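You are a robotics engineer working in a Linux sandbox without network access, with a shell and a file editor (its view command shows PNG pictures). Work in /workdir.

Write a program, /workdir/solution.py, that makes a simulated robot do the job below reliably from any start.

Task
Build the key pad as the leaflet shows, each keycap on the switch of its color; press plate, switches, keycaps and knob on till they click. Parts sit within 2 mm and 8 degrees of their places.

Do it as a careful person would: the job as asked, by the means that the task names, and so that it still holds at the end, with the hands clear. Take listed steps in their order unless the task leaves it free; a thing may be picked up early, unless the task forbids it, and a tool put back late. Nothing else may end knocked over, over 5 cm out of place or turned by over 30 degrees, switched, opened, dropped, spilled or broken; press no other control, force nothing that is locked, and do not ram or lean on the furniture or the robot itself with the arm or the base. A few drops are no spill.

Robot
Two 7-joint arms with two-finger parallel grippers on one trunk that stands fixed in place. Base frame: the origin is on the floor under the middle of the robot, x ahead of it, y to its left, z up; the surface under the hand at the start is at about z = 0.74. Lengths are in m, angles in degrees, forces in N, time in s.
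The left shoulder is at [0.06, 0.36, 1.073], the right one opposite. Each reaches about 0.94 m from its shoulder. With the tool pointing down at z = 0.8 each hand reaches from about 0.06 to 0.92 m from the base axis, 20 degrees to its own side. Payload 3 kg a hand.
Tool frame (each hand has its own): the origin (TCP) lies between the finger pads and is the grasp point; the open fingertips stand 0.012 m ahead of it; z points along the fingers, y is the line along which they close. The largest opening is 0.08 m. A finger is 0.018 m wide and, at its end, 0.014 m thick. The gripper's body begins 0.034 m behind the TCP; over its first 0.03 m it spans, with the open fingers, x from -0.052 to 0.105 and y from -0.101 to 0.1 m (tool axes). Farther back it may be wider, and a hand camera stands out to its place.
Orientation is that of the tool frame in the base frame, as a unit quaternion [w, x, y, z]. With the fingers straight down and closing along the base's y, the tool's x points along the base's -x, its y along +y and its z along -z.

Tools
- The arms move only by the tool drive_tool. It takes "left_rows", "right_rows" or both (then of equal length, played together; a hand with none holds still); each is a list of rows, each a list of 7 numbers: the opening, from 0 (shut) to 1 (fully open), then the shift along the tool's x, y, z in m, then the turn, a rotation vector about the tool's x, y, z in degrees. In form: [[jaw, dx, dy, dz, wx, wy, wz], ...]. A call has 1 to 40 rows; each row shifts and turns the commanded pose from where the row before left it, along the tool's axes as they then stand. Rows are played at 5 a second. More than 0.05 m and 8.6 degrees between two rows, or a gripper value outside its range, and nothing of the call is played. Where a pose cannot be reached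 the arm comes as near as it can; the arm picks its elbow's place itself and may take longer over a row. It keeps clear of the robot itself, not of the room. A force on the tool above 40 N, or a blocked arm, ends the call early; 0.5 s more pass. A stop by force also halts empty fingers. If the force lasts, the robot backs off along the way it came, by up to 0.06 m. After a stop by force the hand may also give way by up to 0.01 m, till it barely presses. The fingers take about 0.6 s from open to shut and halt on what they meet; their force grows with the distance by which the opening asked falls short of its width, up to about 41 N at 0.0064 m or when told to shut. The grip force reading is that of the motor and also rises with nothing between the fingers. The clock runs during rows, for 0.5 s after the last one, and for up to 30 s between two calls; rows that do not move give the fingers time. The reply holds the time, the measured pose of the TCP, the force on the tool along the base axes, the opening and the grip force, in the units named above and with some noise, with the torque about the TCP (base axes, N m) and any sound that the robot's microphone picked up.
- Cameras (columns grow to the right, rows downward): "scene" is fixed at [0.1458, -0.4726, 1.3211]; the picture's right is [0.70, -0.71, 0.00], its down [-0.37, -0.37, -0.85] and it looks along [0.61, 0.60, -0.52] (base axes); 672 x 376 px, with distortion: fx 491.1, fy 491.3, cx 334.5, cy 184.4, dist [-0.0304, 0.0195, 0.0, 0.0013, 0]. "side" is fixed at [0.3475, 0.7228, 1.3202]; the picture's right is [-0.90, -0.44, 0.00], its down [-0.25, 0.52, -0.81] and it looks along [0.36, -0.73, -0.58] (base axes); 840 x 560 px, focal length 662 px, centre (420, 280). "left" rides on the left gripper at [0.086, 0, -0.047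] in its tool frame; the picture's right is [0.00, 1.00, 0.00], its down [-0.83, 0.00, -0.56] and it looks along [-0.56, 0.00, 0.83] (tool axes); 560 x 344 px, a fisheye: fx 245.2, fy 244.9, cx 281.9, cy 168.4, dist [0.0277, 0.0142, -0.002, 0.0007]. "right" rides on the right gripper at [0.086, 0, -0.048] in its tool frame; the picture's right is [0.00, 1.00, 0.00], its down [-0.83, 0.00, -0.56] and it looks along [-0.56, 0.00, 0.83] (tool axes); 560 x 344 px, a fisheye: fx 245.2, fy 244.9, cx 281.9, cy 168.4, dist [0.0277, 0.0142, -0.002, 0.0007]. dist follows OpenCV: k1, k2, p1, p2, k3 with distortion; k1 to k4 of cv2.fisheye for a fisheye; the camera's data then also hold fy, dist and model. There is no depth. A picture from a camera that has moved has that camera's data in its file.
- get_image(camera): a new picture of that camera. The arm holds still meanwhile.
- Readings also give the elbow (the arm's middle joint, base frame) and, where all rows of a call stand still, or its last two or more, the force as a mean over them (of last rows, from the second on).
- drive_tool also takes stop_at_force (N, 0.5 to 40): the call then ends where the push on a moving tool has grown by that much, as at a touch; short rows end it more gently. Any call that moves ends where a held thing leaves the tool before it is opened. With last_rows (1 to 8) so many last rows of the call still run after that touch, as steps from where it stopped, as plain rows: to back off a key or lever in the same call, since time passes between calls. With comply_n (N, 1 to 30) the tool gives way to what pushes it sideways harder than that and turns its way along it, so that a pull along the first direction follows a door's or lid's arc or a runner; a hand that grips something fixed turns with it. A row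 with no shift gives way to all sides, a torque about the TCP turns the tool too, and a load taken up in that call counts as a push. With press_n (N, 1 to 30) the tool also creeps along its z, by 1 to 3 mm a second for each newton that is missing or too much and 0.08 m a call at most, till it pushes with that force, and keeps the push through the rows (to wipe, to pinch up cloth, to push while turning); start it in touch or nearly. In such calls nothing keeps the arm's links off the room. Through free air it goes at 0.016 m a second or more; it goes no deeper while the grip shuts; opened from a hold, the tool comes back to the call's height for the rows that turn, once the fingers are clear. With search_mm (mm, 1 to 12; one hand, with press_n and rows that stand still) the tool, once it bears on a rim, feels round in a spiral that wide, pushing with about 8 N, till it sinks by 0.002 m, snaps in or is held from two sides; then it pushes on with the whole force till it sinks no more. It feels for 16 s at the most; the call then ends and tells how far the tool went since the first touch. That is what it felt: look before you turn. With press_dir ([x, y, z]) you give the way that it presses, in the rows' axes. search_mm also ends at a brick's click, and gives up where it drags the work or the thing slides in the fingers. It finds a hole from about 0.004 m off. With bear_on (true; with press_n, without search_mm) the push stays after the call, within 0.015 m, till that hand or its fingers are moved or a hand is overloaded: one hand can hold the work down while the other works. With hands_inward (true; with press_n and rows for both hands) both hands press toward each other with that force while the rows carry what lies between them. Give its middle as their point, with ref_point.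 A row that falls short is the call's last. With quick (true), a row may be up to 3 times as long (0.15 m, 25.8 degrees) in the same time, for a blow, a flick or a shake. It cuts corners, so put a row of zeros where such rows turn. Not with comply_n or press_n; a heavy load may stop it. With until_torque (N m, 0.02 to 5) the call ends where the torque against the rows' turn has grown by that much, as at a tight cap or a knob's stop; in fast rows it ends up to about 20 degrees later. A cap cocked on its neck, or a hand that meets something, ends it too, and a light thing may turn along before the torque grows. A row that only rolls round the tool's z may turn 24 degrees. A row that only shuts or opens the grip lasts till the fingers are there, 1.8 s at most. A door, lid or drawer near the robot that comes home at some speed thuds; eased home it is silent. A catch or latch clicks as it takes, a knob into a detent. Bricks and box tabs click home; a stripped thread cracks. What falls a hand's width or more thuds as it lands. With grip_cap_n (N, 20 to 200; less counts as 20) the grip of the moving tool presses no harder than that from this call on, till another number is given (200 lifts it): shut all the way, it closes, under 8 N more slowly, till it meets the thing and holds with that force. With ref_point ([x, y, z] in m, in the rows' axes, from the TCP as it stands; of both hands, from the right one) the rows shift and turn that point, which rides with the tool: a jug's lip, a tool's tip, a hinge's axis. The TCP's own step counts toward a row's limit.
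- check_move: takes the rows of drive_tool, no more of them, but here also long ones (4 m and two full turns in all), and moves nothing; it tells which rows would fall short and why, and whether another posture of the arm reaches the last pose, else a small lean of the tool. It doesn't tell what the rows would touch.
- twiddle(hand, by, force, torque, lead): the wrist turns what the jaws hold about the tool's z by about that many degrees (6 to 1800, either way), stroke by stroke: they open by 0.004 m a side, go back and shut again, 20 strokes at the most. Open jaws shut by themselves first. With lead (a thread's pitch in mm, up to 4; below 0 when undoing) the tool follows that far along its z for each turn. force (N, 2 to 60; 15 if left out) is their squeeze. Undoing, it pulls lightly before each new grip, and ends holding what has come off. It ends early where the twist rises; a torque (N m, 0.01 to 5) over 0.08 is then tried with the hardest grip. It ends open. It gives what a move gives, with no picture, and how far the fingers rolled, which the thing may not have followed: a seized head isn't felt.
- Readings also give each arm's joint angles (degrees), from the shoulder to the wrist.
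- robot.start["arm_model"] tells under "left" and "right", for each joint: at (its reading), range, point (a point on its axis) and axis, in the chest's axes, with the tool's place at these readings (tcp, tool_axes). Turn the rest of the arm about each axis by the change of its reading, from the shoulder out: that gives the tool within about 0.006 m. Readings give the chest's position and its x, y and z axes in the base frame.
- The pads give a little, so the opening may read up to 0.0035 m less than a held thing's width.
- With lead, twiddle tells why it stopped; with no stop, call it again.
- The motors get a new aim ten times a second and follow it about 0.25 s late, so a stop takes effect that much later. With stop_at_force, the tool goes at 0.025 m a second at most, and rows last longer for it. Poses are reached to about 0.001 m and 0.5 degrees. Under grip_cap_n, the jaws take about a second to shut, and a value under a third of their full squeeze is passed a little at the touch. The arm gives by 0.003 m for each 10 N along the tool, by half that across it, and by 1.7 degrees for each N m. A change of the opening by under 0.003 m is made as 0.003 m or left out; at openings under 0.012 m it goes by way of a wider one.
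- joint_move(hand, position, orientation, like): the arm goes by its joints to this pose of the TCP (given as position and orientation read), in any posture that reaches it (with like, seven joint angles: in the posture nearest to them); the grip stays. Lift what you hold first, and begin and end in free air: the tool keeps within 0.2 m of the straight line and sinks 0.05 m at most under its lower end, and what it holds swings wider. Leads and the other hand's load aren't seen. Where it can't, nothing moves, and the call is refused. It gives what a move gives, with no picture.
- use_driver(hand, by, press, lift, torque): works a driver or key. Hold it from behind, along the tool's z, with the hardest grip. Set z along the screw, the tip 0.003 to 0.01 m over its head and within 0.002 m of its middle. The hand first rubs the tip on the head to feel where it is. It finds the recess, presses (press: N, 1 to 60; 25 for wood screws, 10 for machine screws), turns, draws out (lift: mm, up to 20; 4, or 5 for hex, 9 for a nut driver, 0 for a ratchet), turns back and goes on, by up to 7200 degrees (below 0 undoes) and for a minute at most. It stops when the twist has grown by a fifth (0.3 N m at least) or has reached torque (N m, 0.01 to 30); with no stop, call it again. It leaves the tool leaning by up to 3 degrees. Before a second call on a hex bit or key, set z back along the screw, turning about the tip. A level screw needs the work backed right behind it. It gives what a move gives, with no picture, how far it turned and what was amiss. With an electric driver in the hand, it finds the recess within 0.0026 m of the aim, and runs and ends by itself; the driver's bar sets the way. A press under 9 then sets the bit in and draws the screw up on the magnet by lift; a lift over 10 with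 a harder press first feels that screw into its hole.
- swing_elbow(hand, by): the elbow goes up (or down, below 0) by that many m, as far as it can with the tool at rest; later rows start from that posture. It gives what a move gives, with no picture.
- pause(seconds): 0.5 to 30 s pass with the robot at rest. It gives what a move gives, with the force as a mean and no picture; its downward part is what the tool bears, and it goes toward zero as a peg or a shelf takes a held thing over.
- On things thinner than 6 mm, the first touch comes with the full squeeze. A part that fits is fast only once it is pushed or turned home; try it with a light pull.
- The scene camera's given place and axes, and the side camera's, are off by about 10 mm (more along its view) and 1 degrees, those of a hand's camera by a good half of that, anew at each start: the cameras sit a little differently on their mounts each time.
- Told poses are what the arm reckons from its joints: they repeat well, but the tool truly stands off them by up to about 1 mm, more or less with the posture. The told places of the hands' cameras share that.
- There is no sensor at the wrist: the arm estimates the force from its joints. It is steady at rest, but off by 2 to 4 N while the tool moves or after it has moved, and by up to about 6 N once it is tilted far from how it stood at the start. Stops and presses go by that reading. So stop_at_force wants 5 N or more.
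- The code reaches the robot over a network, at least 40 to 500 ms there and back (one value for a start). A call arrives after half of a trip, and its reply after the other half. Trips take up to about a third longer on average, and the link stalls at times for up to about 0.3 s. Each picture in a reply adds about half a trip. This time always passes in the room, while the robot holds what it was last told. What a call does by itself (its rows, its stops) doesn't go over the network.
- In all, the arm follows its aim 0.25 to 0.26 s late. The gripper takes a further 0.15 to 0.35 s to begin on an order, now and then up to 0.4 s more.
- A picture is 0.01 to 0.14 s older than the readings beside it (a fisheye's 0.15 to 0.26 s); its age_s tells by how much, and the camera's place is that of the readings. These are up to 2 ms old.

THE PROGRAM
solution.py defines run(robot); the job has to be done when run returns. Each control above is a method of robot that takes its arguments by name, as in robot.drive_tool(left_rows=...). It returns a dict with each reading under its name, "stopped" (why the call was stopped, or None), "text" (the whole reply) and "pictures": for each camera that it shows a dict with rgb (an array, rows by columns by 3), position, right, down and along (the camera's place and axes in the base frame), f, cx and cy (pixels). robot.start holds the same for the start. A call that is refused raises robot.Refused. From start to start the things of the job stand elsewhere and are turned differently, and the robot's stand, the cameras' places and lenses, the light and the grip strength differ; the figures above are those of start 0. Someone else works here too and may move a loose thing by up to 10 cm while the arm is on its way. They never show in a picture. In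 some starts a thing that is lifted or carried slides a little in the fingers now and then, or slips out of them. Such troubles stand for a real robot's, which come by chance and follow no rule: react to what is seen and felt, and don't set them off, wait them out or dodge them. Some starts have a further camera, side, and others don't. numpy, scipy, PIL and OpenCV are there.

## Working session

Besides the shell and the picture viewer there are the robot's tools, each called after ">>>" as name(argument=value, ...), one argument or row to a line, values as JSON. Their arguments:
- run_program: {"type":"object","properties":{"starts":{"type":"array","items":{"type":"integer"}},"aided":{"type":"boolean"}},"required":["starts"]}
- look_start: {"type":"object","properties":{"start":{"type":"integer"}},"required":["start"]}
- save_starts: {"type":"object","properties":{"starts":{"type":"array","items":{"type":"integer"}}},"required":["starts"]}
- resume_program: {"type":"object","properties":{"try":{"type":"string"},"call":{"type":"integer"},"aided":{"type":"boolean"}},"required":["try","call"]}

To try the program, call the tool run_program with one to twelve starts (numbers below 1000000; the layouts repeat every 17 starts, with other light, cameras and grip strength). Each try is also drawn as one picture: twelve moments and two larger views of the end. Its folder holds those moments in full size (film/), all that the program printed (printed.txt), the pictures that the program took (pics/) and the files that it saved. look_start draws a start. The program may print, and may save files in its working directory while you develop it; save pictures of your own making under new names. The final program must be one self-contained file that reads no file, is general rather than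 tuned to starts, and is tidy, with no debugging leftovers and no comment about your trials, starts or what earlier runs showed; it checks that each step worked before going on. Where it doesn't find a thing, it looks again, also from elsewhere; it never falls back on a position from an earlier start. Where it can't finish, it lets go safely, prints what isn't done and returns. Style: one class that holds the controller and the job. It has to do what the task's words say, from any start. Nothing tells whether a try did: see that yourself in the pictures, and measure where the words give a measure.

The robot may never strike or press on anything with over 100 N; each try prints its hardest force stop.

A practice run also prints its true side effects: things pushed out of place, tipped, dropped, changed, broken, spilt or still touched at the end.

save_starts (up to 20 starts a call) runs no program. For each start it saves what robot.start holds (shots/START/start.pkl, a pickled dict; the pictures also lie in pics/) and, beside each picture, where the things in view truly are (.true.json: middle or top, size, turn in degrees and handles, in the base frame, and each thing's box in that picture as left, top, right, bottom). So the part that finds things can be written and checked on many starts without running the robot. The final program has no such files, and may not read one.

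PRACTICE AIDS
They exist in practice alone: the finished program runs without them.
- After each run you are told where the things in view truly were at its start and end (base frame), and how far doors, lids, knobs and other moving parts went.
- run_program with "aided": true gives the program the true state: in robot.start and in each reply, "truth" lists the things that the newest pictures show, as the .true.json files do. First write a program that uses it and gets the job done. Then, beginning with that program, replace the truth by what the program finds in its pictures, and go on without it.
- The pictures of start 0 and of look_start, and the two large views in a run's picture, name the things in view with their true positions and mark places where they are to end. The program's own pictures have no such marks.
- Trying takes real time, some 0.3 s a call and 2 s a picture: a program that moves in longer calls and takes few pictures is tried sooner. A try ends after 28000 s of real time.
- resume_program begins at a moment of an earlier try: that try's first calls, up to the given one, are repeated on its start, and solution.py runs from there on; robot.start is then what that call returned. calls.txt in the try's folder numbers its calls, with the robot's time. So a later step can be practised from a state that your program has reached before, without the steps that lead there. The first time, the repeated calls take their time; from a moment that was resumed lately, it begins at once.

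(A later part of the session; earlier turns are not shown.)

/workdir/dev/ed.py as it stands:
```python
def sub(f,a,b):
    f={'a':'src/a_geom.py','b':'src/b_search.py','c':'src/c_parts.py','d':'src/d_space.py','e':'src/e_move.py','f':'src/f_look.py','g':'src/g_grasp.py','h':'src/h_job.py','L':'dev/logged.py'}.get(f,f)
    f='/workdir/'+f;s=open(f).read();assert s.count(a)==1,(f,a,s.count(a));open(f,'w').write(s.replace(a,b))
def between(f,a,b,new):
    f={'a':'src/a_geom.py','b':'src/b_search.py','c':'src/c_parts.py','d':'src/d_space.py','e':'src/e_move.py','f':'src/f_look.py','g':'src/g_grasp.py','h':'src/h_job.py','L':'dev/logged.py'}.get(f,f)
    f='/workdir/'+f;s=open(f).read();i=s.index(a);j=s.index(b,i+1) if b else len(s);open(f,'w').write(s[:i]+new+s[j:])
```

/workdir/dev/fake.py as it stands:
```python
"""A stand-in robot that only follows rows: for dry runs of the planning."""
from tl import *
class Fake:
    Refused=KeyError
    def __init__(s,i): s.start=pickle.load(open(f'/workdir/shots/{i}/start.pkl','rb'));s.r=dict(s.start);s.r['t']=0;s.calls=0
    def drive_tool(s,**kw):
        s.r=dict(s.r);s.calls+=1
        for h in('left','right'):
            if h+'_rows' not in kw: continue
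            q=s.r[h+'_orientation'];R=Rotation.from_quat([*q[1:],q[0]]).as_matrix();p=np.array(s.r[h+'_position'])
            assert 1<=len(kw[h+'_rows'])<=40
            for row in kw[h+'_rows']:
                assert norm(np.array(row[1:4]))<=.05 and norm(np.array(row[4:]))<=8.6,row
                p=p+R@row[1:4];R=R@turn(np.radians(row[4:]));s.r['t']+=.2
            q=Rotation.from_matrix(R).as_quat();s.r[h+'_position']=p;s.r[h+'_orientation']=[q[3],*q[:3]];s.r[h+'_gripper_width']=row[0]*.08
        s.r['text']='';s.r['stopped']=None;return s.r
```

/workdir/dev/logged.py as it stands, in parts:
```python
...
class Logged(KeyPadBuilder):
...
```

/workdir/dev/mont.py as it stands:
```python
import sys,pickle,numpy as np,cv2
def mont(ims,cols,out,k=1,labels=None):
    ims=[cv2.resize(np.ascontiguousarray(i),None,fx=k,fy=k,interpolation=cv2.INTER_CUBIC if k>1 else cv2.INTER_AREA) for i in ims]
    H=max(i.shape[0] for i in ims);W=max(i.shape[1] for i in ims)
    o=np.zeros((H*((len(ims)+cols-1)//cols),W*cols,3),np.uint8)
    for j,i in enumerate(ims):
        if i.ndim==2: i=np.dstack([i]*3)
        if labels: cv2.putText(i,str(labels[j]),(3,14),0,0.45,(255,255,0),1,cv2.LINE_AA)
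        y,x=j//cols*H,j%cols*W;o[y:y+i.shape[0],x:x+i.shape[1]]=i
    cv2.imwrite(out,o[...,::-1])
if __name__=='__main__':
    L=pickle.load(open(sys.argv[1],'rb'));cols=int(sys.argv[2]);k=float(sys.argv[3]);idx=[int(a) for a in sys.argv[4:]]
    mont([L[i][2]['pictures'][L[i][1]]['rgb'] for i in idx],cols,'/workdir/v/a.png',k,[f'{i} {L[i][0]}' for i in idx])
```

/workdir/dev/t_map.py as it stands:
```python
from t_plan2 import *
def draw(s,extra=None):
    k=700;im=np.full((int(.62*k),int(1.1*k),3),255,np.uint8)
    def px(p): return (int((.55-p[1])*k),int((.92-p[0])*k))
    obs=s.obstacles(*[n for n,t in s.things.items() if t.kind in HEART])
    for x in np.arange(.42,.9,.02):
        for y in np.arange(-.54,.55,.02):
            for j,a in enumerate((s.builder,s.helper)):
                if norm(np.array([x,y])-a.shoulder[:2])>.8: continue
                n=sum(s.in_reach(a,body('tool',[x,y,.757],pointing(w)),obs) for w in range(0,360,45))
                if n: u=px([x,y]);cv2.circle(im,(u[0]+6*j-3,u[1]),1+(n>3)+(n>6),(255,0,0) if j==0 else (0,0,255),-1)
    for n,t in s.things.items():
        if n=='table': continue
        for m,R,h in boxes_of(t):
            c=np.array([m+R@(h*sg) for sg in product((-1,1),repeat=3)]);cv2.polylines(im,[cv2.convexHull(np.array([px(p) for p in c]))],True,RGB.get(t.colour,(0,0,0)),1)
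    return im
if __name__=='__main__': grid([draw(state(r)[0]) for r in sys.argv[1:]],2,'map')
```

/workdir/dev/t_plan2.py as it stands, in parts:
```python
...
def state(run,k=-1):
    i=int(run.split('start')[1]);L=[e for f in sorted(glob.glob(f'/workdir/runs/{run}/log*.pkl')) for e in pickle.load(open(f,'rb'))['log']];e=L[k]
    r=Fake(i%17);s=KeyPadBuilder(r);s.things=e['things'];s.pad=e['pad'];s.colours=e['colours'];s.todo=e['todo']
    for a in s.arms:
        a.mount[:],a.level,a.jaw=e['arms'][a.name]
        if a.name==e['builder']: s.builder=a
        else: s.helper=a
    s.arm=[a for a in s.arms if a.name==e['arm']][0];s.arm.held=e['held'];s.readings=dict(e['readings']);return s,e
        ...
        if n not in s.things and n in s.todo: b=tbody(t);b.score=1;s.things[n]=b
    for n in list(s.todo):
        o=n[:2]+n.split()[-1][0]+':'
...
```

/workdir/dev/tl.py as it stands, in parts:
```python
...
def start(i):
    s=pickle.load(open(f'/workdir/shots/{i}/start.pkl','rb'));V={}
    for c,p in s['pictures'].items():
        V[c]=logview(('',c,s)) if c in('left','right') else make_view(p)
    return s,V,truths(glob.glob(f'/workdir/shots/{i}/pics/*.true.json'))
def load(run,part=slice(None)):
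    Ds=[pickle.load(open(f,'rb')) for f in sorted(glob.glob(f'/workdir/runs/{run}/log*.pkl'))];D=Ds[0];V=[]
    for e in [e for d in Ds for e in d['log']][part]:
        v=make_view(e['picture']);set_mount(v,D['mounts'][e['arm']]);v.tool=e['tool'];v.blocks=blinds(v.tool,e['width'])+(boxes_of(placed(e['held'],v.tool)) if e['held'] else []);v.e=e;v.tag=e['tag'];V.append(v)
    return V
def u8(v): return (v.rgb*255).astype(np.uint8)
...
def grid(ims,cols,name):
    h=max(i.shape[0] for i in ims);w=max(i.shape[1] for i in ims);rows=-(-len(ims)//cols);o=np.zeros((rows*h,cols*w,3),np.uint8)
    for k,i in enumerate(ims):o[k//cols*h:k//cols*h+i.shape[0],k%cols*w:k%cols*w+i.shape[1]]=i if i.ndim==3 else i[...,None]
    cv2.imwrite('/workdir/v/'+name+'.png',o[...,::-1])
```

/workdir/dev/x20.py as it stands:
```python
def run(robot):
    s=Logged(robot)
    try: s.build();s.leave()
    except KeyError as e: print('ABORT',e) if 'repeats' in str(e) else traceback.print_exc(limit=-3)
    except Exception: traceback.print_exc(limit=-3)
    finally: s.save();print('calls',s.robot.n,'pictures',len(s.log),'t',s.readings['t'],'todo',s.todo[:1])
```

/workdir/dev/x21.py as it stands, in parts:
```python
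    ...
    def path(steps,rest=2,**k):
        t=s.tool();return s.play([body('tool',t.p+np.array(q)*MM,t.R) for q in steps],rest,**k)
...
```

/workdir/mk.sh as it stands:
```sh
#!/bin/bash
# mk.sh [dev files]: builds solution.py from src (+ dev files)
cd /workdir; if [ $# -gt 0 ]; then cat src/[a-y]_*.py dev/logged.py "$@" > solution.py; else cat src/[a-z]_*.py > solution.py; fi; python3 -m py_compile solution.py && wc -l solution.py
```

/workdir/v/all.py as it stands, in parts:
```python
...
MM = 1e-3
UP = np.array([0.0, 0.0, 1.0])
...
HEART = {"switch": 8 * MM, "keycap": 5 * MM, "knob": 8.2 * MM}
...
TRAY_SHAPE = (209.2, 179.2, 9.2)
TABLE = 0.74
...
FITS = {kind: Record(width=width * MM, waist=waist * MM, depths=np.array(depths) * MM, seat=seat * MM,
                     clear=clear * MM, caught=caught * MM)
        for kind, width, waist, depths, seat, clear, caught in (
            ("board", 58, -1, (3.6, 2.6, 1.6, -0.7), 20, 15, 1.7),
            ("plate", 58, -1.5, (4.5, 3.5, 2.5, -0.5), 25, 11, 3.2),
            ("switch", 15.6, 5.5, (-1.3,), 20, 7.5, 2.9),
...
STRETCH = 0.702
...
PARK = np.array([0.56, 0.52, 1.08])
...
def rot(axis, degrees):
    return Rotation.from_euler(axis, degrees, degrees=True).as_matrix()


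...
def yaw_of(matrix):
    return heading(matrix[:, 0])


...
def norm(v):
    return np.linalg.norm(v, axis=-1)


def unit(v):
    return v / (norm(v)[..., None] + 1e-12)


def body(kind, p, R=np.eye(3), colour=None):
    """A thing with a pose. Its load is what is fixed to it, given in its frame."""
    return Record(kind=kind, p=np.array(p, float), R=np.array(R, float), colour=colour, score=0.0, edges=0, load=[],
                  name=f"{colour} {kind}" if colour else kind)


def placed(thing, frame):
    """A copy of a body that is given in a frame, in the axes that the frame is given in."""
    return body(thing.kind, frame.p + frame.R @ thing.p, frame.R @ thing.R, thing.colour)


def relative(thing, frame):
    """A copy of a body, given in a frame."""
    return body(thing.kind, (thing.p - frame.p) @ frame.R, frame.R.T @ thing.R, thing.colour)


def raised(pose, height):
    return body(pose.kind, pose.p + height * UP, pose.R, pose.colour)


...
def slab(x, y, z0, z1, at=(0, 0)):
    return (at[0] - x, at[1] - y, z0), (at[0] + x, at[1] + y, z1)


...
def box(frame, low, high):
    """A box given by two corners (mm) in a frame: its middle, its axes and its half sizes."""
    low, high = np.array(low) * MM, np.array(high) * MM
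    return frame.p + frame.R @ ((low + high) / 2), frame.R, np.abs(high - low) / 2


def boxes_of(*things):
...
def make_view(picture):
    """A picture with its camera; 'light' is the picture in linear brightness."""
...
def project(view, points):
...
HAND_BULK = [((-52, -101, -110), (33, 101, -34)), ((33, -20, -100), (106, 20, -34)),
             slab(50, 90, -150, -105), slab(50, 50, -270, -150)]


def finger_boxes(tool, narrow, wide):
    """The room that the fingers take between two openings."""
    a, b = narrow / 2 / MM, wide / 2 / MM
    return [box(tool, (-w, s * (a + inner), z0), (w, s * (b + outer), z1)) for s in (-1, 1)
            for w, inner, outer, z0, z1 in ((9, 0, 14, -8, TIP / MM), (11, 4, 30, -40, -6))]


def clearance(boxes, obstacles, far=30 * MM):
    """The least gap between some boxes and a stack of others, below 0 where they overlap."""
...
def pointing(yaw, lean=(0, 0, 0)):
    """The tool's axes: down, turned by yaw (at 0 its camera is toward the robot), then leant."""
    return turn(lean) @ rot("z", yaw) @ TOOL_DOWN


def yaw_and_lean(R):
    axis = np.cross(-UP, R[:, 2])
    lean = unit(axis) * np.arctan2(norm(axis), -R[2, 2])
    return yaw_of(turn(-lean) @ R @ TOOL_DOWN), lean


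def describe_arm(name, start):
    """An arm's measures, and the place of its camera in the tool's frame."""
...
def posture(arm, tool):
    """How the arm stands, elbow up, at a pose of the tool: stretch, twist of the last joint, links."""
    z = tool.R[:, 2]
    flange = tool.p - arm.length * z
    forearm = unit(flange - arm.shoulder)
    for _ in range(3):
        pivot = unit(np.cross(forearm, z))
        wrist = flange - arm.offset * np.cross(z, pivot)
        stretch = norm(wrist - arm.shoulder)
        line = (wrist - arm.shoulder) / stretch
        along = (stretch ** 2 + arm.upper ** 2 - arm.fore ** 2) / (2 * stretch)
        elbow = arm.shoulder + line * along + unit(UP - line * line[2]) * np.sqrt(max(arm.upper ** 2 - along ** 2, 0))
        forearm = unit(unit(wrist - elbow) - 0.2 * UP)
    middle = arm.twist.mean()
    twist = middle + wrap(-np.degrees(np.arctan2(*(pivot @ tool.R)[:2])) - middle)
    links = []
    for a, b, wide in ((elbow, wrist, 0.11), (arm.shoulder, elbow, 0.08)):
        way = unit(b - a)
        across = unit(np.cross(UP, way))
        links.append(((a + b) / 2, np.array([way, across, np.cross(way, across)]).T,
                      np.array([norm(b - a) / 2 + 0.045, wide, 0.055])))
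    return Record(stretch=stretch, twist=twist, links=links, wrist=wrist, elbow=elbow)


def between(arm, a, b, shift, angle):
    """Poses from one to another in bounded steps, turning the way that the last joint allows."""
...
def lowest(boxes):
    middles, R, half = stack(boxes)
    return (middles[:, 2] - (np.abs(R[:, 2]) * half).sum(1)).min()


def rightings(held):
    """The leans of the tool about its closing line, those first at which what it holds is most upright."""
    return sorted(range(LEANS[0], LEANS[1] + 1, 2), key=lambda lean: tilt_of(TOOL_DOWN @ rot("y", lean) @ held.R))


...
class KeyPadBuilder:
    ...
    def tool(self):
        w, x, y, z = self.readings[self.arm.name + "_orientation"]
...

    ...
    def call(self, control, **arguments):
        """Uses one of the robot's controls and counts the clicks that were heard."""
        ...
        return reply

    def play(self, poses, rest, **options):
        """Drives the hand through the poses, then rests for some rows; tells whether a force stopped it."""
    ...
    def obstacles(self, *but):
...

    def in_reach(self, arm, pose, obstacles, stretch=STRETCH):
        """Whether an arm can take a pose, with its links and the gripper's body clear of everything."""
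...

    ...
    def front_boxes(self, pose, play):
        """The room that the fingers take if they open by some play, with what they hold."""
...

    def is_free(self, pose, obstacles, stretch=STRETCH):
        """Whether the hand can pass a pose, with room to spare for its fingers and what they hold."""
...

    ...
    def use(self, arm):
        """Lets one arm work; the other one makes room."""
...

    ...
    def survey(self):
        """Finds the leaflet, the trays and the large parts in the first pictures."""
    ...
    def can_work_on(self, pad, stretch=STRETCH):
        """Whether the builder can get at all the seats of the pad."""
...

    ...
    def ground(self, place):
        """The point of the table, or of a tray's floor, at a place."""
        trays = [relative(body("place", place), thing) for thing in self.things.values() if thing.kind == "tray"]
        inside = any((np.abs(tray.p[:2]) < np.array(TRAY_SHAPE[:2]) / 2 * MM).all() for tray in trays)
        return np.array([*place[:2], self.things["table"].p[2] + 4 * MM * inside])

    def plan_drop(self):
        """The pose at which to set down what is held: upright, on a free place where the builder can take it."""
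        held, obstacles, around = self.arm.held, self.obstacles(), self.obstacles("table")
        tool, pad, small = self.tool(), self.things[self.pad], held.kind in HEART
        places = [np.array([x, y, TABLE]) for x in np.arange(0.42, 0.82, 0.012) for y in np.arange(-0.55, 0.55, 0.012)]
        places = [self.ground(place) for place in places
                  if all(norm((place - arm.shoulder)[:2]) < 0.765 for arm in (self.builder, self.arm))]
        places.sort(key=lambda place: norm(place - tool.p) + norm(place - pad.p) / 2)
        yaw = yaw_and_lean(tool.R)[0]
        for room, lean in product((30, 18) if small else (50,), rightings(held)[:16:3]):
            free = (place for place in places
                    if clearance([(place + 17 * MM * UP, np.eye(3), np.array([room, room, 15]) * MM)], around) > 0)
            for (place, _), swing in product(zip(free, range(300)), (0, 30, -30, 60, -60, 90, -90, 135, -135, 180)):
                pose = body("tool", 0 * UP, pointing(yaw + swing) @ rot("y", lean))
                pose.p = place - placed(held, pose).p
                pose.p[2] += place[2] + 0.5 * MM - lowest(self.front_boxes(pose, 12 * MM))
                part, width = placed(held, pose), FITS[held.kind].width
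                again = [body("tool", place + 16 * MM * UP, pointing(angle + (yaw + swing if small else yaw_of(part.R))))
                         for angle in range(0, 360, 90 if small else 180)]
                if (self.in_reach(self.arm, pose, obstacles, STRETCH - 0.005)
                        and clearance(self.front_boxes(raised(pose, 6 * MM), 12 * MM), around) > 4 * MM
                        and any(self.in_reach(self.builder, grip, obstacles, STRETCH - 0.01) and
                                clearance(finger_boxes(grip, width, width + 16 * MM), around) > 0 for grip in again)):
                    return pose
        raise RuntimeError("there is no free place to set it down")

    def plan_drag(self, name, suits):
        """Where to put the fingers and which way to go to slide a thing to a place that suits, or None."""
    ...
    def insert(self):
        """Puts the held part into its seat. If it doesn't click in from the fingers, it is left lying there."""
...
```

View /workdir/v/map.png

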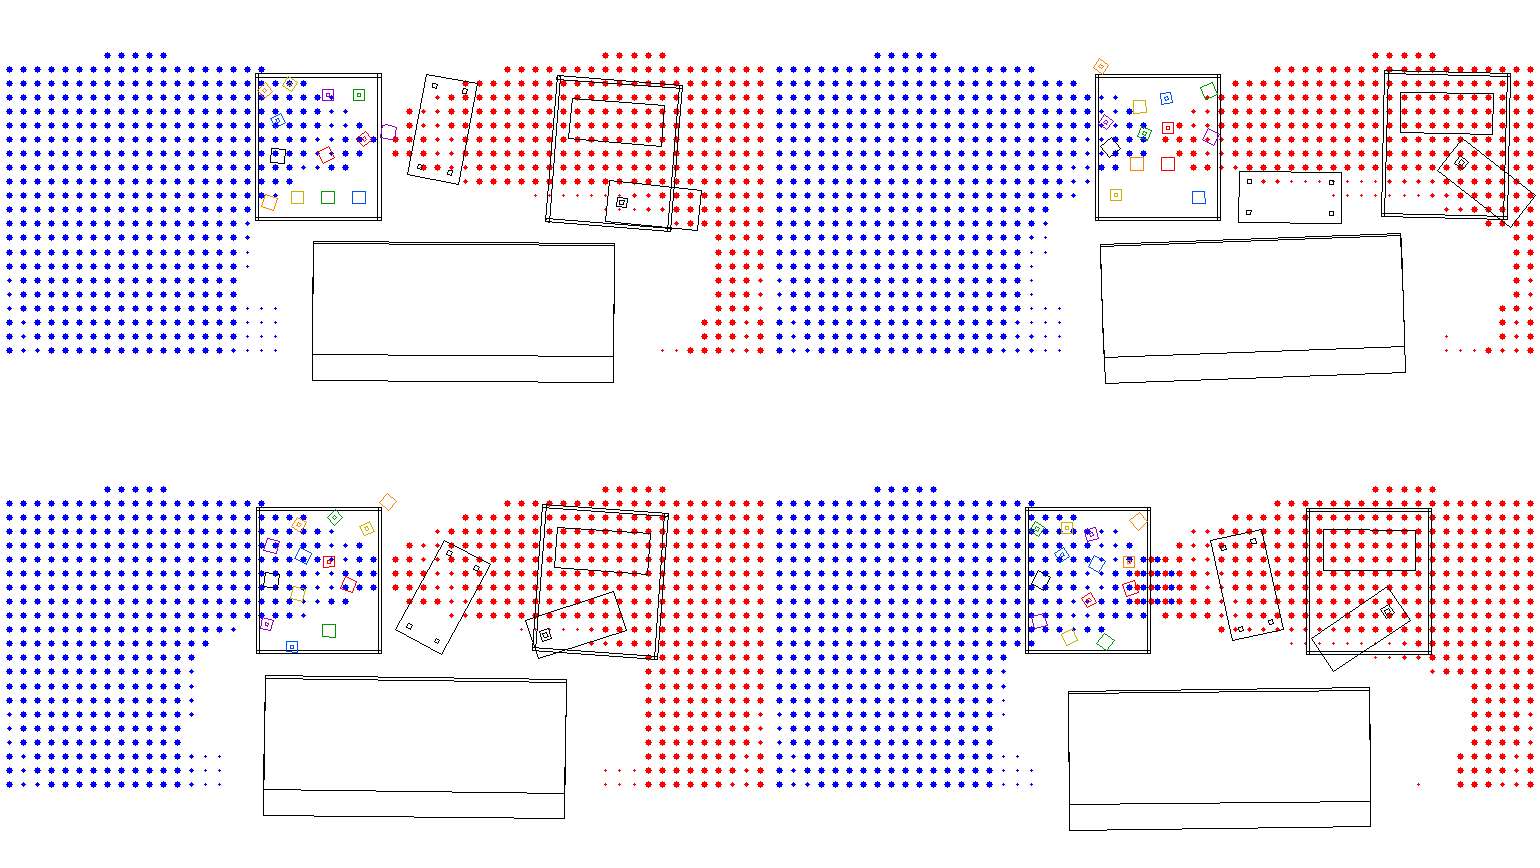

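```bash
cd /workdir && ls runs/035_start1/film | head -20; python3 - <<'E'
import sys;sys.path.insert(0,'/workdir/dev')
from tl import *
s=start(1)[0];a=describe_arm('left',s);print(a.shoulder,a.upper,a.fore,a.length,a.offset,a.twist)
m=s['arm_model']['left'];print(np.array(m['point']));print(np.array(m['range']))
fs=sorted(glob.glob('/workdir/runs/035_start1/film/*.png'));ims=[cv2.imread(f)[...,::-1] for f in fs];print([i.shape for i in ims][:1],[i.shape for i in ims][-1:])
grid([ims[k] for k in (3,6,9,10)],2,'f')
E
```

```text
00_0s.png
01_8s.png
02_20s.png
03_28s.png
04_35s.png
05_42s.png
06_57s.png
07_64s.png
08_70s.png
09_77s.png
10_115s.png
11_115s.png
[0.06  0.36  1.073] 0.32655360968759783 0.39277883089596366 0.20697441999999996 0.08797158328496539 [-209.  119.]
[[0.06  0.36  0.   ]
 [0.06  0.36  0.   ]
 [0.044 0.363 0.316]
 [0.124 0.341 0.32 ]
 [0.482 0.245 0.191]
 [0.482 0.245 0.191]
 [0.567 0.223 0.084]]
[[-164.  164.]
 [ -99.   99.]
 [-164.  164.]
 [   6.  174.]
 [-164.  164.]
 [ -33.  179.]
 [-209.  119.]]
[(400, 640, 3)] [(400, 640, 3)]
```

View /workdir/v/f.png

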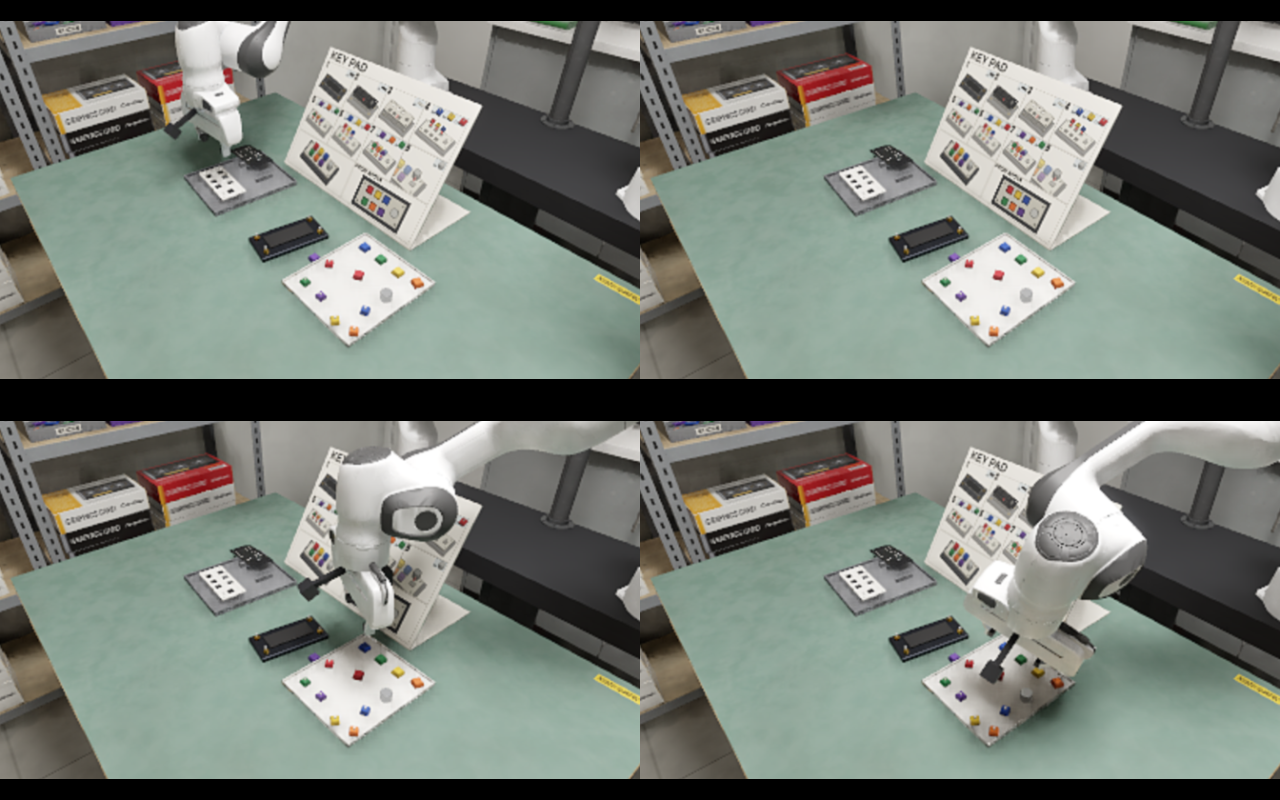

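```bash
cd /workdir/dev && cat > t_map2.py <<'E'
from t_plan2 import *
import t_map
def draw(s,who):
    k=1100;im=np.full((int(.34*k),int(.6*k),3),255,np.uint8)
    def px(p): return (int((.25-p[1])*k),int((.9-p[0])*k))
    obs=s.obstacles(*[n for n,t in s.things.items() if t.kind in HEART]);a=getattr(s,who)
    for x in np.arange(.58,.9,.02):
        for y in np.arange(-.34,.25,.02):
            for lean,c in ((0,(0,160,0)),(8,(170,210,0)),(15,(255,160,0)),(22,(255,0,0)),(36,(160,0,255))):
                n=sum(s.in_reach(a,body('tool',[x,y,.757],pointing(w)@rot('y',l)),obs) for w in range(0,360,30) for l in {lean,-lean} if l>=-22)
                if n>=2: cv2.circle(im,px([x,y]),4,c,-1);break
    for n,t in s.things.items():
        if n=='table': continue
        for m,R,h in boxes_of(t):
            c=np.array([m+R@(h*sg) for sg in product((-1,1),repeat=3)]);cv2.polylines(im,[cv2.convexHull(np.array([px(p) for p in c]))],True,RGB.get(t.colour,(0,0,0)),1)
    return im
grid([draw(state(r)[0],w) for r in sys.argv[1:] for w in('helper','builder')],2,'map')
E
python3 t_map2.py 035_start{1,10}
```

```text
(no output)
```

View /workdir/v/map.png

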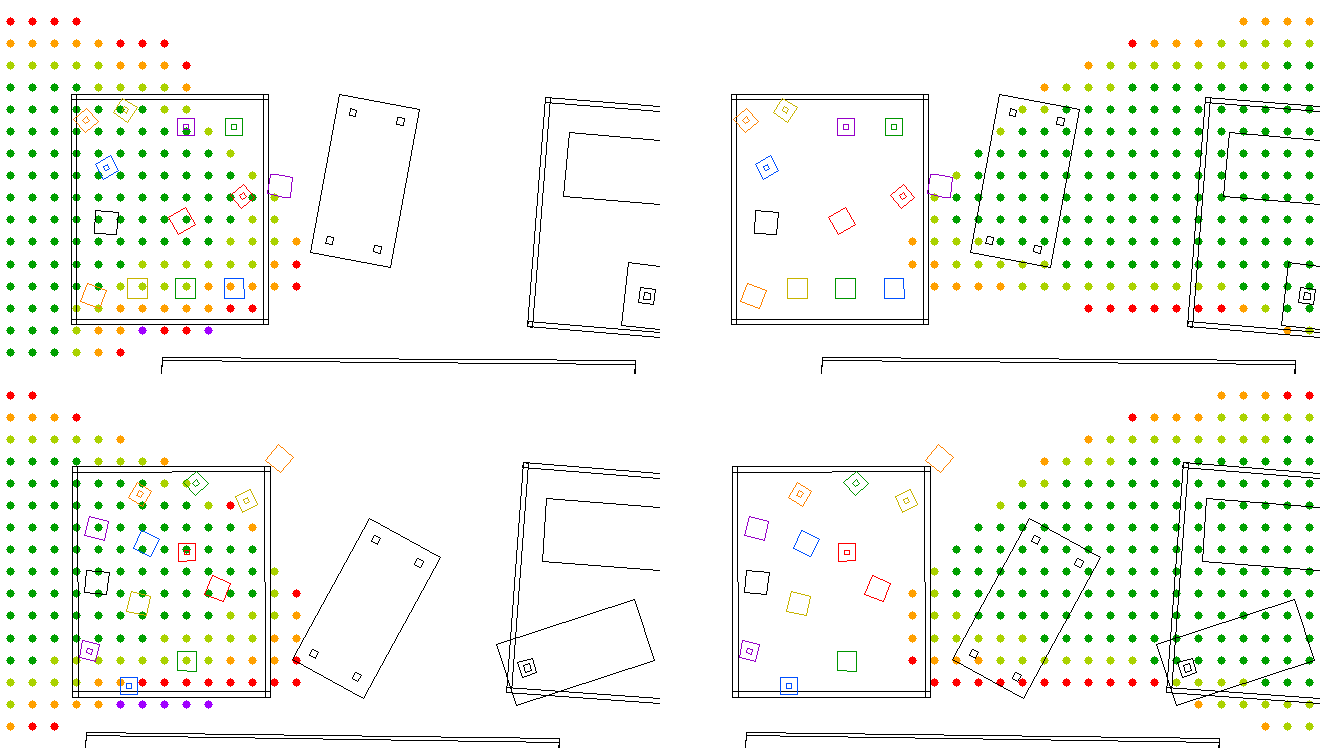

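```bash
cd /workdir && cat > dev/x25.py <<'E'
def run(robot):
    s=Logged(robot);s.survey();out=[]
    for arm in (s.builder,s.helper):
        s.use(arm)
        for p,yaw in (((0.72,0.0,0.80),-20*arm.side),((0.6,0.3*arm.side,0.9),0)):
            s.arm.jaw=0.3
            for pose in (body('tool',[*p[:2],1.08],pointing(yaw)),body('tool',[*p[:2],p[2]+.04],pointing(yaw))):
                s.play(between(arm,s.tool(),pose,.03,7),4)
            for cam in ('scene','side'):
                if cam in robot.start['pictures']: out.append((arm.name,s.tool(),dict(s.readings),s.call('get_image',camera=cam)['pictures'][cam]))
            s.play(between(arm,s.tool(),body('tool',[*p[:2],1.08],pointing(yaw)),.03,7),1)
    pickle.dump((out,s.things),open('arm.pkl','wb'))
E
./mk.sh dev/x25.py; ls shots/*/pics/*side.png | head -20 | cut -d/ -f2 | tr '\n' ' '
```

```text
1727 solution.py
0 1 10 11 12 13 14 15 16 2 3 4 5 6 7 8 9 
```

>>> run_program(
  starts=[0],
)

```text
start 0: the program ran to its end; ended at 49 s after 22 calls; force stops 0; side effects: none; picture: runs/036_start0/film.png
truly, at the start (base frame, m): pad base middle [0.651, 0.102, 0.754], turned -152.0 degrees; pad circuit board middle [0.735, 0.304, 0.768], turned -105.0 degrees; switch plate middle [0.643, 0.328, 0.757], turned -105.0 degrees; red switch middle [0.648, -0.072, 0.752], turned 47.0 degrees; yellow switch middle [0.737, -0.028, 0.752], turned -27.0 degrees; blue switch middle [0.882, -0.189, 0.748], turned 142.0 degrees; green switch middle [0.65, -0.033, 0.752], turned -176.0 degrees; orange switch middle [0.684, -0.037, 0.752], turned -94.0 degrees; purple switch middle [0.574, -0.118, 0.748], turned -18.0 degrees; red keycap middle [0.76, -0.09, 0.749], turned 170.0 degrees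; yellow keycap middle [0.762, -0.125, 0.749], turned -90.0 degrees; blue keycap middle [0.736, -0.167, 0.749], turned 76.0 degrees; green keycap middle [0.662, -0.123, 0.749], turned -113.0 degrees; orange keycap middle [0.647, -0.166, 0.749], turned 104.0 degrees; purple keycap middle [0.722, -0.124, 0.749], turned -35.0 degrees; volume knob middle [0.616, -0.126, 0.752], turned -19.0 degrees
truly, at the end (base frame, m): pad base middle [0.651, 0.102, 0.754], turned -152.0 degrees; pad circuit board middle [0.735, 0.304, 0.768], turned -105.0 degrees; switch plate middle [0.643, 0.328, 0.757], turned -105.0 degrees; red switch middle [0.648, -0.072, 0.752], turned 47.0 degrees; yellow switch middle [0.737, -0.028, 0.752], turned -27.0 degrees; blue switch middle [0.882, -0.189, 0.748], turned 142.0 degrees; green switch middle [0.65, -0.033, 0.752], turned -176.0 degrees; orange switch middle [0.684, -0.037, 0.752], turned -94.0 degrees; purple switch middle [0.574, -0.118, 0.748], turned -18.0 degrees; red keycap middle [0.76, -0.09, 0.749], turned 170.0 degrees; yellow keycap middle [0.762, -0.125, 0.749], turned -90.0 degrees; blue keycap middle [0.736, -0.167, 0.749], turned 76.0 degrees; green keycap middle [0.662, -0.123, 0.749], turned -113.0 degrees; orange keycap middle [0.647, -0.166, 0.749], turned 104.0 degrees; purple keycap middle [0.722, -0.124, 0.749], turned -35.0 degrees; volume knob middle [0.616, -0.126, 0.752], turned -19.0 degrees
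```

```bash
cd /workdir && python3 - <<'E'
import sys;sys.path.insert(0,'/workdir/dev')
from ed import *
between('d','''    links = []
    for a, b, wide in''','''    return Record(stretch=stretch''','''    links = []
    for end, way, bulk in ((wrist, forearm, FOREARM_BULK), (arm.shoulder, unit(elbow - arm.shoulder + 0.08 * UP), UPPER_ARM_BULK)):
        across = unit(np.cross(pivot, UP) * 0 + pivot - way * (way @ pivot))
        frame = body("link", end, np.array([way, across, np.cross(way, across)]).T)
        links += [box(frame, *corners) for corners in bulk]
''')
sub('d','''             slab(50, 90, -150, -105), slab(50, 50, -270, -150)]
''','''             slab(50, 90, -150, -105), slab(50, 50, -270, -150)]
FOREARM_BULK = [((-390, -57, -57), (50, 57, 57)), ((-220, -130, -50), (50, 0, 50))]
UPPER_ARM_BULK = [((0, -110, -60), (370, 110, 60))]
''')
E
cat > /tmp/a.py <<'E'
import sys;sys.path.insert(0,'/workdir/dev')
from tl import *
out,things=pickle.load(open('/workdir/runs/036_start0/arm.pkl','rb'));s=start(0)[0];ims=[]
for name,tool,r,pic in out:
    v=make_view(pic);im=u8(v).copy();a=describe_arm(name,s);st=posture(a,tool)
    for m,R,h in st.links:
        for i in range(3):
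            for sg in product((-1,1),repeat=2):
                e=np.insert(np.array(sg,float),i,0);P=[m+R@(h*(e+t*np.eye(3)[i])) for t in np.linspace(-1,1,12)];P=np.array([p for p in P if (p-v.p)@v.R[:,2]>.08])
                if len(P): cv2.polylines(im,[project(v,P).astype(np.int32)],False,(255,0,0),1)
    ims.append(cv2.resize(im,None,fx=600/im.shape[1],fy=600/im.shape[1],interpolation=cv2.INTER_AREA))
grid([ims[k] for k in (0,1,4,5)],2,'f')
E
python3 /tmp/a.py
```

```text
(no output)
```

View /workdir/v/f.png

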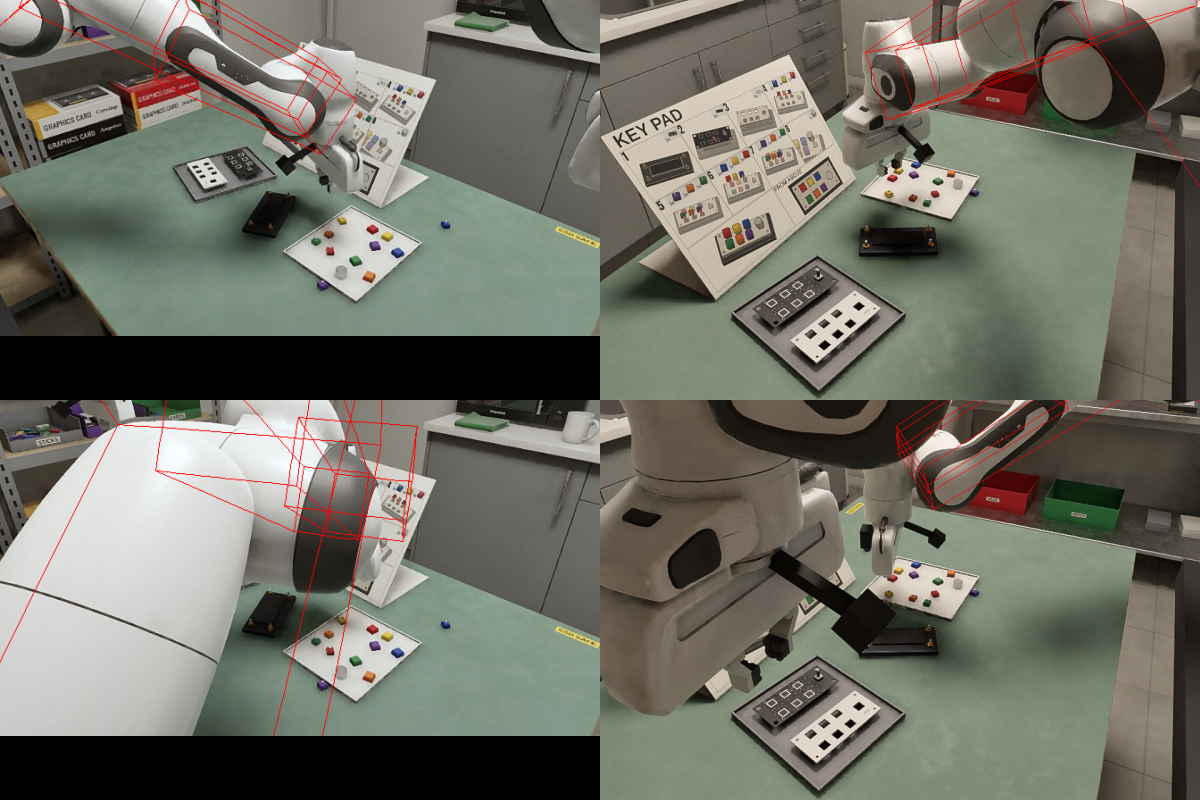

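```bash
cd /workdir && python3 - <<'E'
import sys;sys.path.insert(0,'/workdir/dev')
from ed import *
between('d','''    links = []
    for end, way, bulk''','''    return Record(stretch=stretch''','''    upper = unit(elbow - arm.shoulder)
    outward = unit(np.cross(UP, upper))
    links = [box(body("link", wrist, np.array([forearm, pivot * arm.side, np.cross(forearm, pivot)]).T), *corners)
             for corners in FOREARM_BULK]
    links.append(box(body("link", arm.shoulder, np.array([upper, outward, np.cross(upper, outward)]).T), *UPPER_ARM_BULK))
''')
between('d','''# The gripper's body, its camera''','''def finger_boxes''','''# In mm: the gripper's body, its camera, the flange and the last link; the forearm with its bulge; the upper arm.
HAND_BULK = [((-52, -101, -110), (33, 101, -34)), ((33, -20, -100), (106, 20, -34)),
             slab(50, 90, -150, -105), slab(50, 50, -270, -150)]
FOREARM_BULK = [((-390, -60, -62), (50, 60, 62)), ((-220, -130, -55), (50, 0, 55))]
UPPER_ARM_BULK = ((0, -110, -68), (380, 110, 68))


''')
between('e','''    def travel(self, goal, rest=4):''','''        miss = relative(''','''    def raise_elbow(self):
        """The elbow strays as the hand turns: this brings it back up, clear of the leaflet."""
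        if norm(self.readings[self.arm.name + "_elbow"] - posture(self.arm, self.tool()).elbow) > 40 * MM:
            self.readings = self.call("swing_elbow", hand=self.arm.name, by=0.3)

    def travel(self, goal, rest=4):
        """Goes up as far as is needed, across, and down to a pose."""
        arm, start, obstacles = self.arm, self.tool(), self.obstacles()
        turning = abs(posture(arm, goal).twist - posture(arm, start).twist) > 45
        for level in np.arange(min(start.p[2], goal.p[2]), PARK[2] + 0.05, 8 * MM):
            a, b = (body("tool", [*pose.p[:2], max(pose.p[2], level)], pose.R) for pose in (start, goal))
            if all(self.is_free(pose, obstacles, STRETCH + 0.012) for pose in between(arm, a, b, 10 * MM, 6)[::-1]):
                break
        else:
            raise RuntimeError("there is no free way for the hand")
        stops = [start, raised(a, 0.03 * turning), raised(b, 0.03 * turning), goal]
        legs = [between(arm, first, last, 0.015 if arm.held else 0.035, 7.5) + [last]
                if norm(last.p - first.p) > 1e-4 or first is stops[1] else [] for first, last in zip(stops, stops[1:])]
        for poses, rows in ((legs[0] + legs[1], 1), (legs[2], rest - 1)) if turning else ((sum(legs, []), rest - 1),):
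            if self.play(poses, rows):
                raise RuntimeError("the hand has met something on its way")
            if rows == 1:
                self.raise_elbow()
''')
E
cd dev; (python3 t_plan2.py 035_start{1,7,12,13} & python3 t_plan2.py 035_start{9,10,14,16}; wait) 2>&1 | tail -30
```

```text
start1 yes:H29(420,242,1)Q0 bls:H27(420,242,1)Q0 grs:B31(720,-154,1)Q0 ors:H28(432,266,1)Q0 pus:H29(420,242,1)Q0 rek:B23(696,50,5)Q1 yek:H31(696,50,5)Q1 blk:B25(696,50,5)Q1 grk:B24(696,50,5)Q1 ork:H36(696,50,5)Q1 puk:B26(696,50,5)Q1 knk:B23(696,50,5)Q1 12s
start9 bob:B22(744,-274,3)B20(768,-274,3)B21(792,-274,3)B20(732,-250,3) plp:B21(756,-274,7)B21(732,-250,7)B21(732,-238,7)B21(732,-226,7) yes:B25(732,-34,5)Q0 bls:B23(744,-34,5)Q1 grs:B22(732,-22,5)B21(732,-34,5)B21(732,-34,5)B21(732,-34,5) ors:H34(432,230,1)B21(432,230,1)B21(432,230,1)B21(432,230,1) pus:B23(732,-22,5)B21(732,-34,5)B21(732,-34,5)B21(732,-34,5) yek:B25(744,-22,5)Q1 blk:B25(660,-58,5)Q1 grk:B35(780,-130,1)B21(756,-142,1)B21(732,-154,1)B21(708,-166,1) ork:B21(684,2,5)B21(684,-22,5)B21(672,-46,5)B21(672,-58,5) puk:B29(708,-130,1)B21(708,-142,1)B21(708,-154,1)B21(708,-166,1) knk:B21(696,38,5)B21(684,14,5)B21(684,-10,5)B21(672,-34,5) 17s
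start7 res:H29(456,266,0)Q0 yes:B26(744,-82,0)Q0 grs:B23(744,-82,0)Q0 rek:H31(672,14,4)Q0 yek:B27(648,14,4)Q1 grk:B22(720,26,4)Q1 ork:B23(672,86,4)Q1 knk:B23(708,38,4)Q1 6s
start12 yes:H30(708,-34,0)Q0 bls:H27(672,86,4)Q1 grs:H29(672,86,4)Q1 pus:H28(708,-34,0)Q0 yek:B28(672,86,4)Q2 blk:B23(696,50,4)Q1 grk:B27(660,50,4)Q0 ork:B34(696,50,4)Q1 puk:B25(672,86,4)Q1 knk:B23(684,74,4)Q1 4s
start13 res:B23(756,-130,0)Q0 yes:B28(720,26,4)Q1 bls:B25(624,-130,0)Q0 pus:B25(720,26,4)Q1 yek:B35(648,26,4)Q0 grk:H36(720,26,4)Q1 ork:B29(780,-130,0)Q1 3s
start10 res:B23(672,-166,1)Q0 yes:B25(792,-142,1)Q1 bls:B28(648,-154,1)Q0 grs:H32(720,-22,1 4s)Q0 ors:H29(720,-22,1 4s)Q0 pus:H30(708,-22,1 4s)Q0 yek:B22(696,62,5)Q1 blk:B24(696,62,5)Q2 grk:B23(696,50,5)Q1 ork:H30(696,50,5)Q1 puk:H28(696,62,5)Q3 knk:H27(696,62,5)Q1 17s
start14 bls:B22(600,122,4)Q0 ors:B30(744,-34,0)Q1 pus:H34(708,-34,0)Q0 rek:H33(684,-82,0)Q0 yek:B31(600,122,4)Q0 ork:B23(648,122,4)Q1 knk:B22(696,62,4)Q1 3s
start16 yes:B27(648,74,5)Q0 pus:H30(708,26,5)Q1 yek:B23(720,26,5)Q1 grk:B28(648,2,5)Q0 ork:B24(648,86,5)Q0 puk:B35(600,2,7)Q0 3s
```

```bash
cd /workdir && python3 - <<'E'
import sys;sys.path.insert(0,'/workdir/dev')
from ed import *
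between('g','''        places = [np.array([x, y, TABLE]) for x in np.arange(0.42''','''        raise RuntimeError("there is no free place''','''        yaw, width, options = yaw_and_lean(tool.R)[0], FITS[held.kind].width, []
        for place in map(self.ground, product(np.arange(0.42, 0.82, 0.012), np.arange(-0.55, 0.55, 0.012))):
            if all(norm((place - arm.shoulder)[:2]) < 0.765 for arm in (self.builder, self.arm)):
                room = clearance([box(body("place", place), *slab(1, 1, 30, 60))], lifted, 60 * MM) - width / 2
                if room > 8 * MM:
                    cost = norm(place - tool.p) + norm(place - pad.p) / 2 - 6 * min(room, 28 * MM)
                    options += [(cost + 0.05 * rank, place, lean) for rank, lean in enumerate(rightings(held)[:16:3])]
        for _, place, lean in sorted(options, key=lambda option: option[0])[:1500]:
            for swing in (0, 30, -30, 60, -60, 90, -90, 135, -135, 180):
                pose = body("tool", 0 * UP, pointing(yaw + swing) @ rot("y", lean))
                pose.p = place - placed(held, pose).p
                pose.p[2] += place[2] + 0.5 * MM - lowest(self.front_boxes(pose, 12 * MM))
                facing = yaw + swing if small else yaw_of(placed(held, pose).R)
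                again = [body("tool", place + 16 * MM * UP, pointing(facing + angle)) for angle in range(0, 360, 90 if small else 180)]
                if (clearance(self.front_boxes(raised(pose, 6 * MM), 12 * MM), around) > 4 * MM
                        and self.in_reach(self.arm, pose, obstacles, STRETCH - 0.005)
                        and any(self.in_reach(self.builder, grip, obstacles, STRETCH - 0.01) and
                                clearance(finger_boxes(grip, width, width + 16 * MM), around) > 0 for grip in again)):
                    return pose
''')
sub('g','''                room = clearance([box(body("place", place), *slab(1, 1, 30, 60))], lifted, 60 * MM) - width / 2
                if room > 8 * MM:
                    cost = norm(place - tool.p) + norm(place - pad.p) / 2 - 6 * min(room, 28 * MM)
''','''                room = next((room for room in (28, 18, 9) if clearance(
                    [box(body("place", place), *slab(*[width / MM / 2 + room] * 2, 2, 30))], around, MM) > 0), None)
                if room:
                    cost = norm(place - tool.p) + norm(place - pad.p) / 2 - 6 * room * MM
''')
sub('g','''        trays = [relative(body("place", place), thing) for thing in self.things.values() if thing.kind == "tray"]
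        inside = any((np.abs(tray.p[:2]) < np.array(TRAY_SHAPE[:2]) / 2 * MM).all() for tray in trays)
        return np.array([*place[:2], self.things["table"].p[2] + 4 * MM * inside])
''','''        point = np.array([*place, self.things["table"].p[2]])
        inside = any((np.abs((point - tray.p) @ tray.R) < np.array(TRAY_SHAPE) / 2 * MM).all()
                     for tray in self.things.values() if tray.kind == "tray")
        return point + 4 * MM * inside * UP
''')
sub('dev/t_plan2.py','''    for n in list(s.todo):''','''    if not s.can_work_on(s.things['base'],STRETCH+.006):
        s.arm=s.builder;around=s.obstacles('base','table');p=s.plan_drag('base',lambda b:s.can_work_on(b,STRETCH-.01) and clearance(boxes_of(b),around)>.01);out.append('BASE %s'%(p and p[1]*1e3))
        if p: s.things['base'].p+=p[1]
    for n in list(s.todo):''')
E
cd dev; (python3 t_plan2.py 035_start{1,7,12,13,0,3} & python3 t_plan2.py 035_start{9,10,14,16,5,8}; wait) 2>&1 | tail -30 | sed -E 's/\([0-9,-]*,[0-9-]*\)Q[0-9]//g' | cut -c1-260
```

```text
start9 BASE [79.996 -0.807  0.   ] yes:B25 bls:B23 ors:H34 pus:B23 yek:B25 blk:B25 grk:H38 puk:B30 9s
start1 yes:H29 bls:H27 grs:B31 ors:H28 pus:H29 rek:B23 yek:H31 blk:B25 grk:B24 ork:H36 puk:B26 knk:B23 11s
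start7 res:H29 yes:B26 grs:B23 rek:H31 yek:B27 grk:B22 ork:B23 knk:B23 8s
start10 res:B23 yes:B25 bls:B28 grs:H32 ors:H29 pus:H30 yek:B22 blk:B24 grk:B23 ork:H30 puk:H28 knk:H27 11s
start12 yes:H30 bls:H27 grs:H29 pus:H28 yek:B28 blk:B23 grk:B27 ork:B34 puk:B25 knk:B23 8s
start14 bls:B22 ors:B30 pus:H34 rek:H33 yek:B31 ork:B23 knk:B22 7s
start16 yes:B27 pus:H30 yek:B23 grk:B28 ork:B24 puk:B35 7s
start13 res:B23 yes:B28 bls:B25 pus:B25 yek:B35 grk:H36 ork:B29 7s
start0 bls:H32 pus:B24 rek:H29 yek:B25 blk:B29 ork:B22 puk:B23 7s
start5 BASE [15.708  3.041  0.   ] bls:B26 grs:B27 ors:B28 pus:B25 rek:B24 yek:B23 grk:B25 ork:B22 puk:B24 knk:B23 12s
start3 bls:B22 rek:B29 grk:B23 knk:B25 5s
start8 pus:B25 rek:B30 yek:B29 4s
```

```bash
cd /workdir && ./mk.sh dev/x20.py
```

```text
1729 solution.py
```

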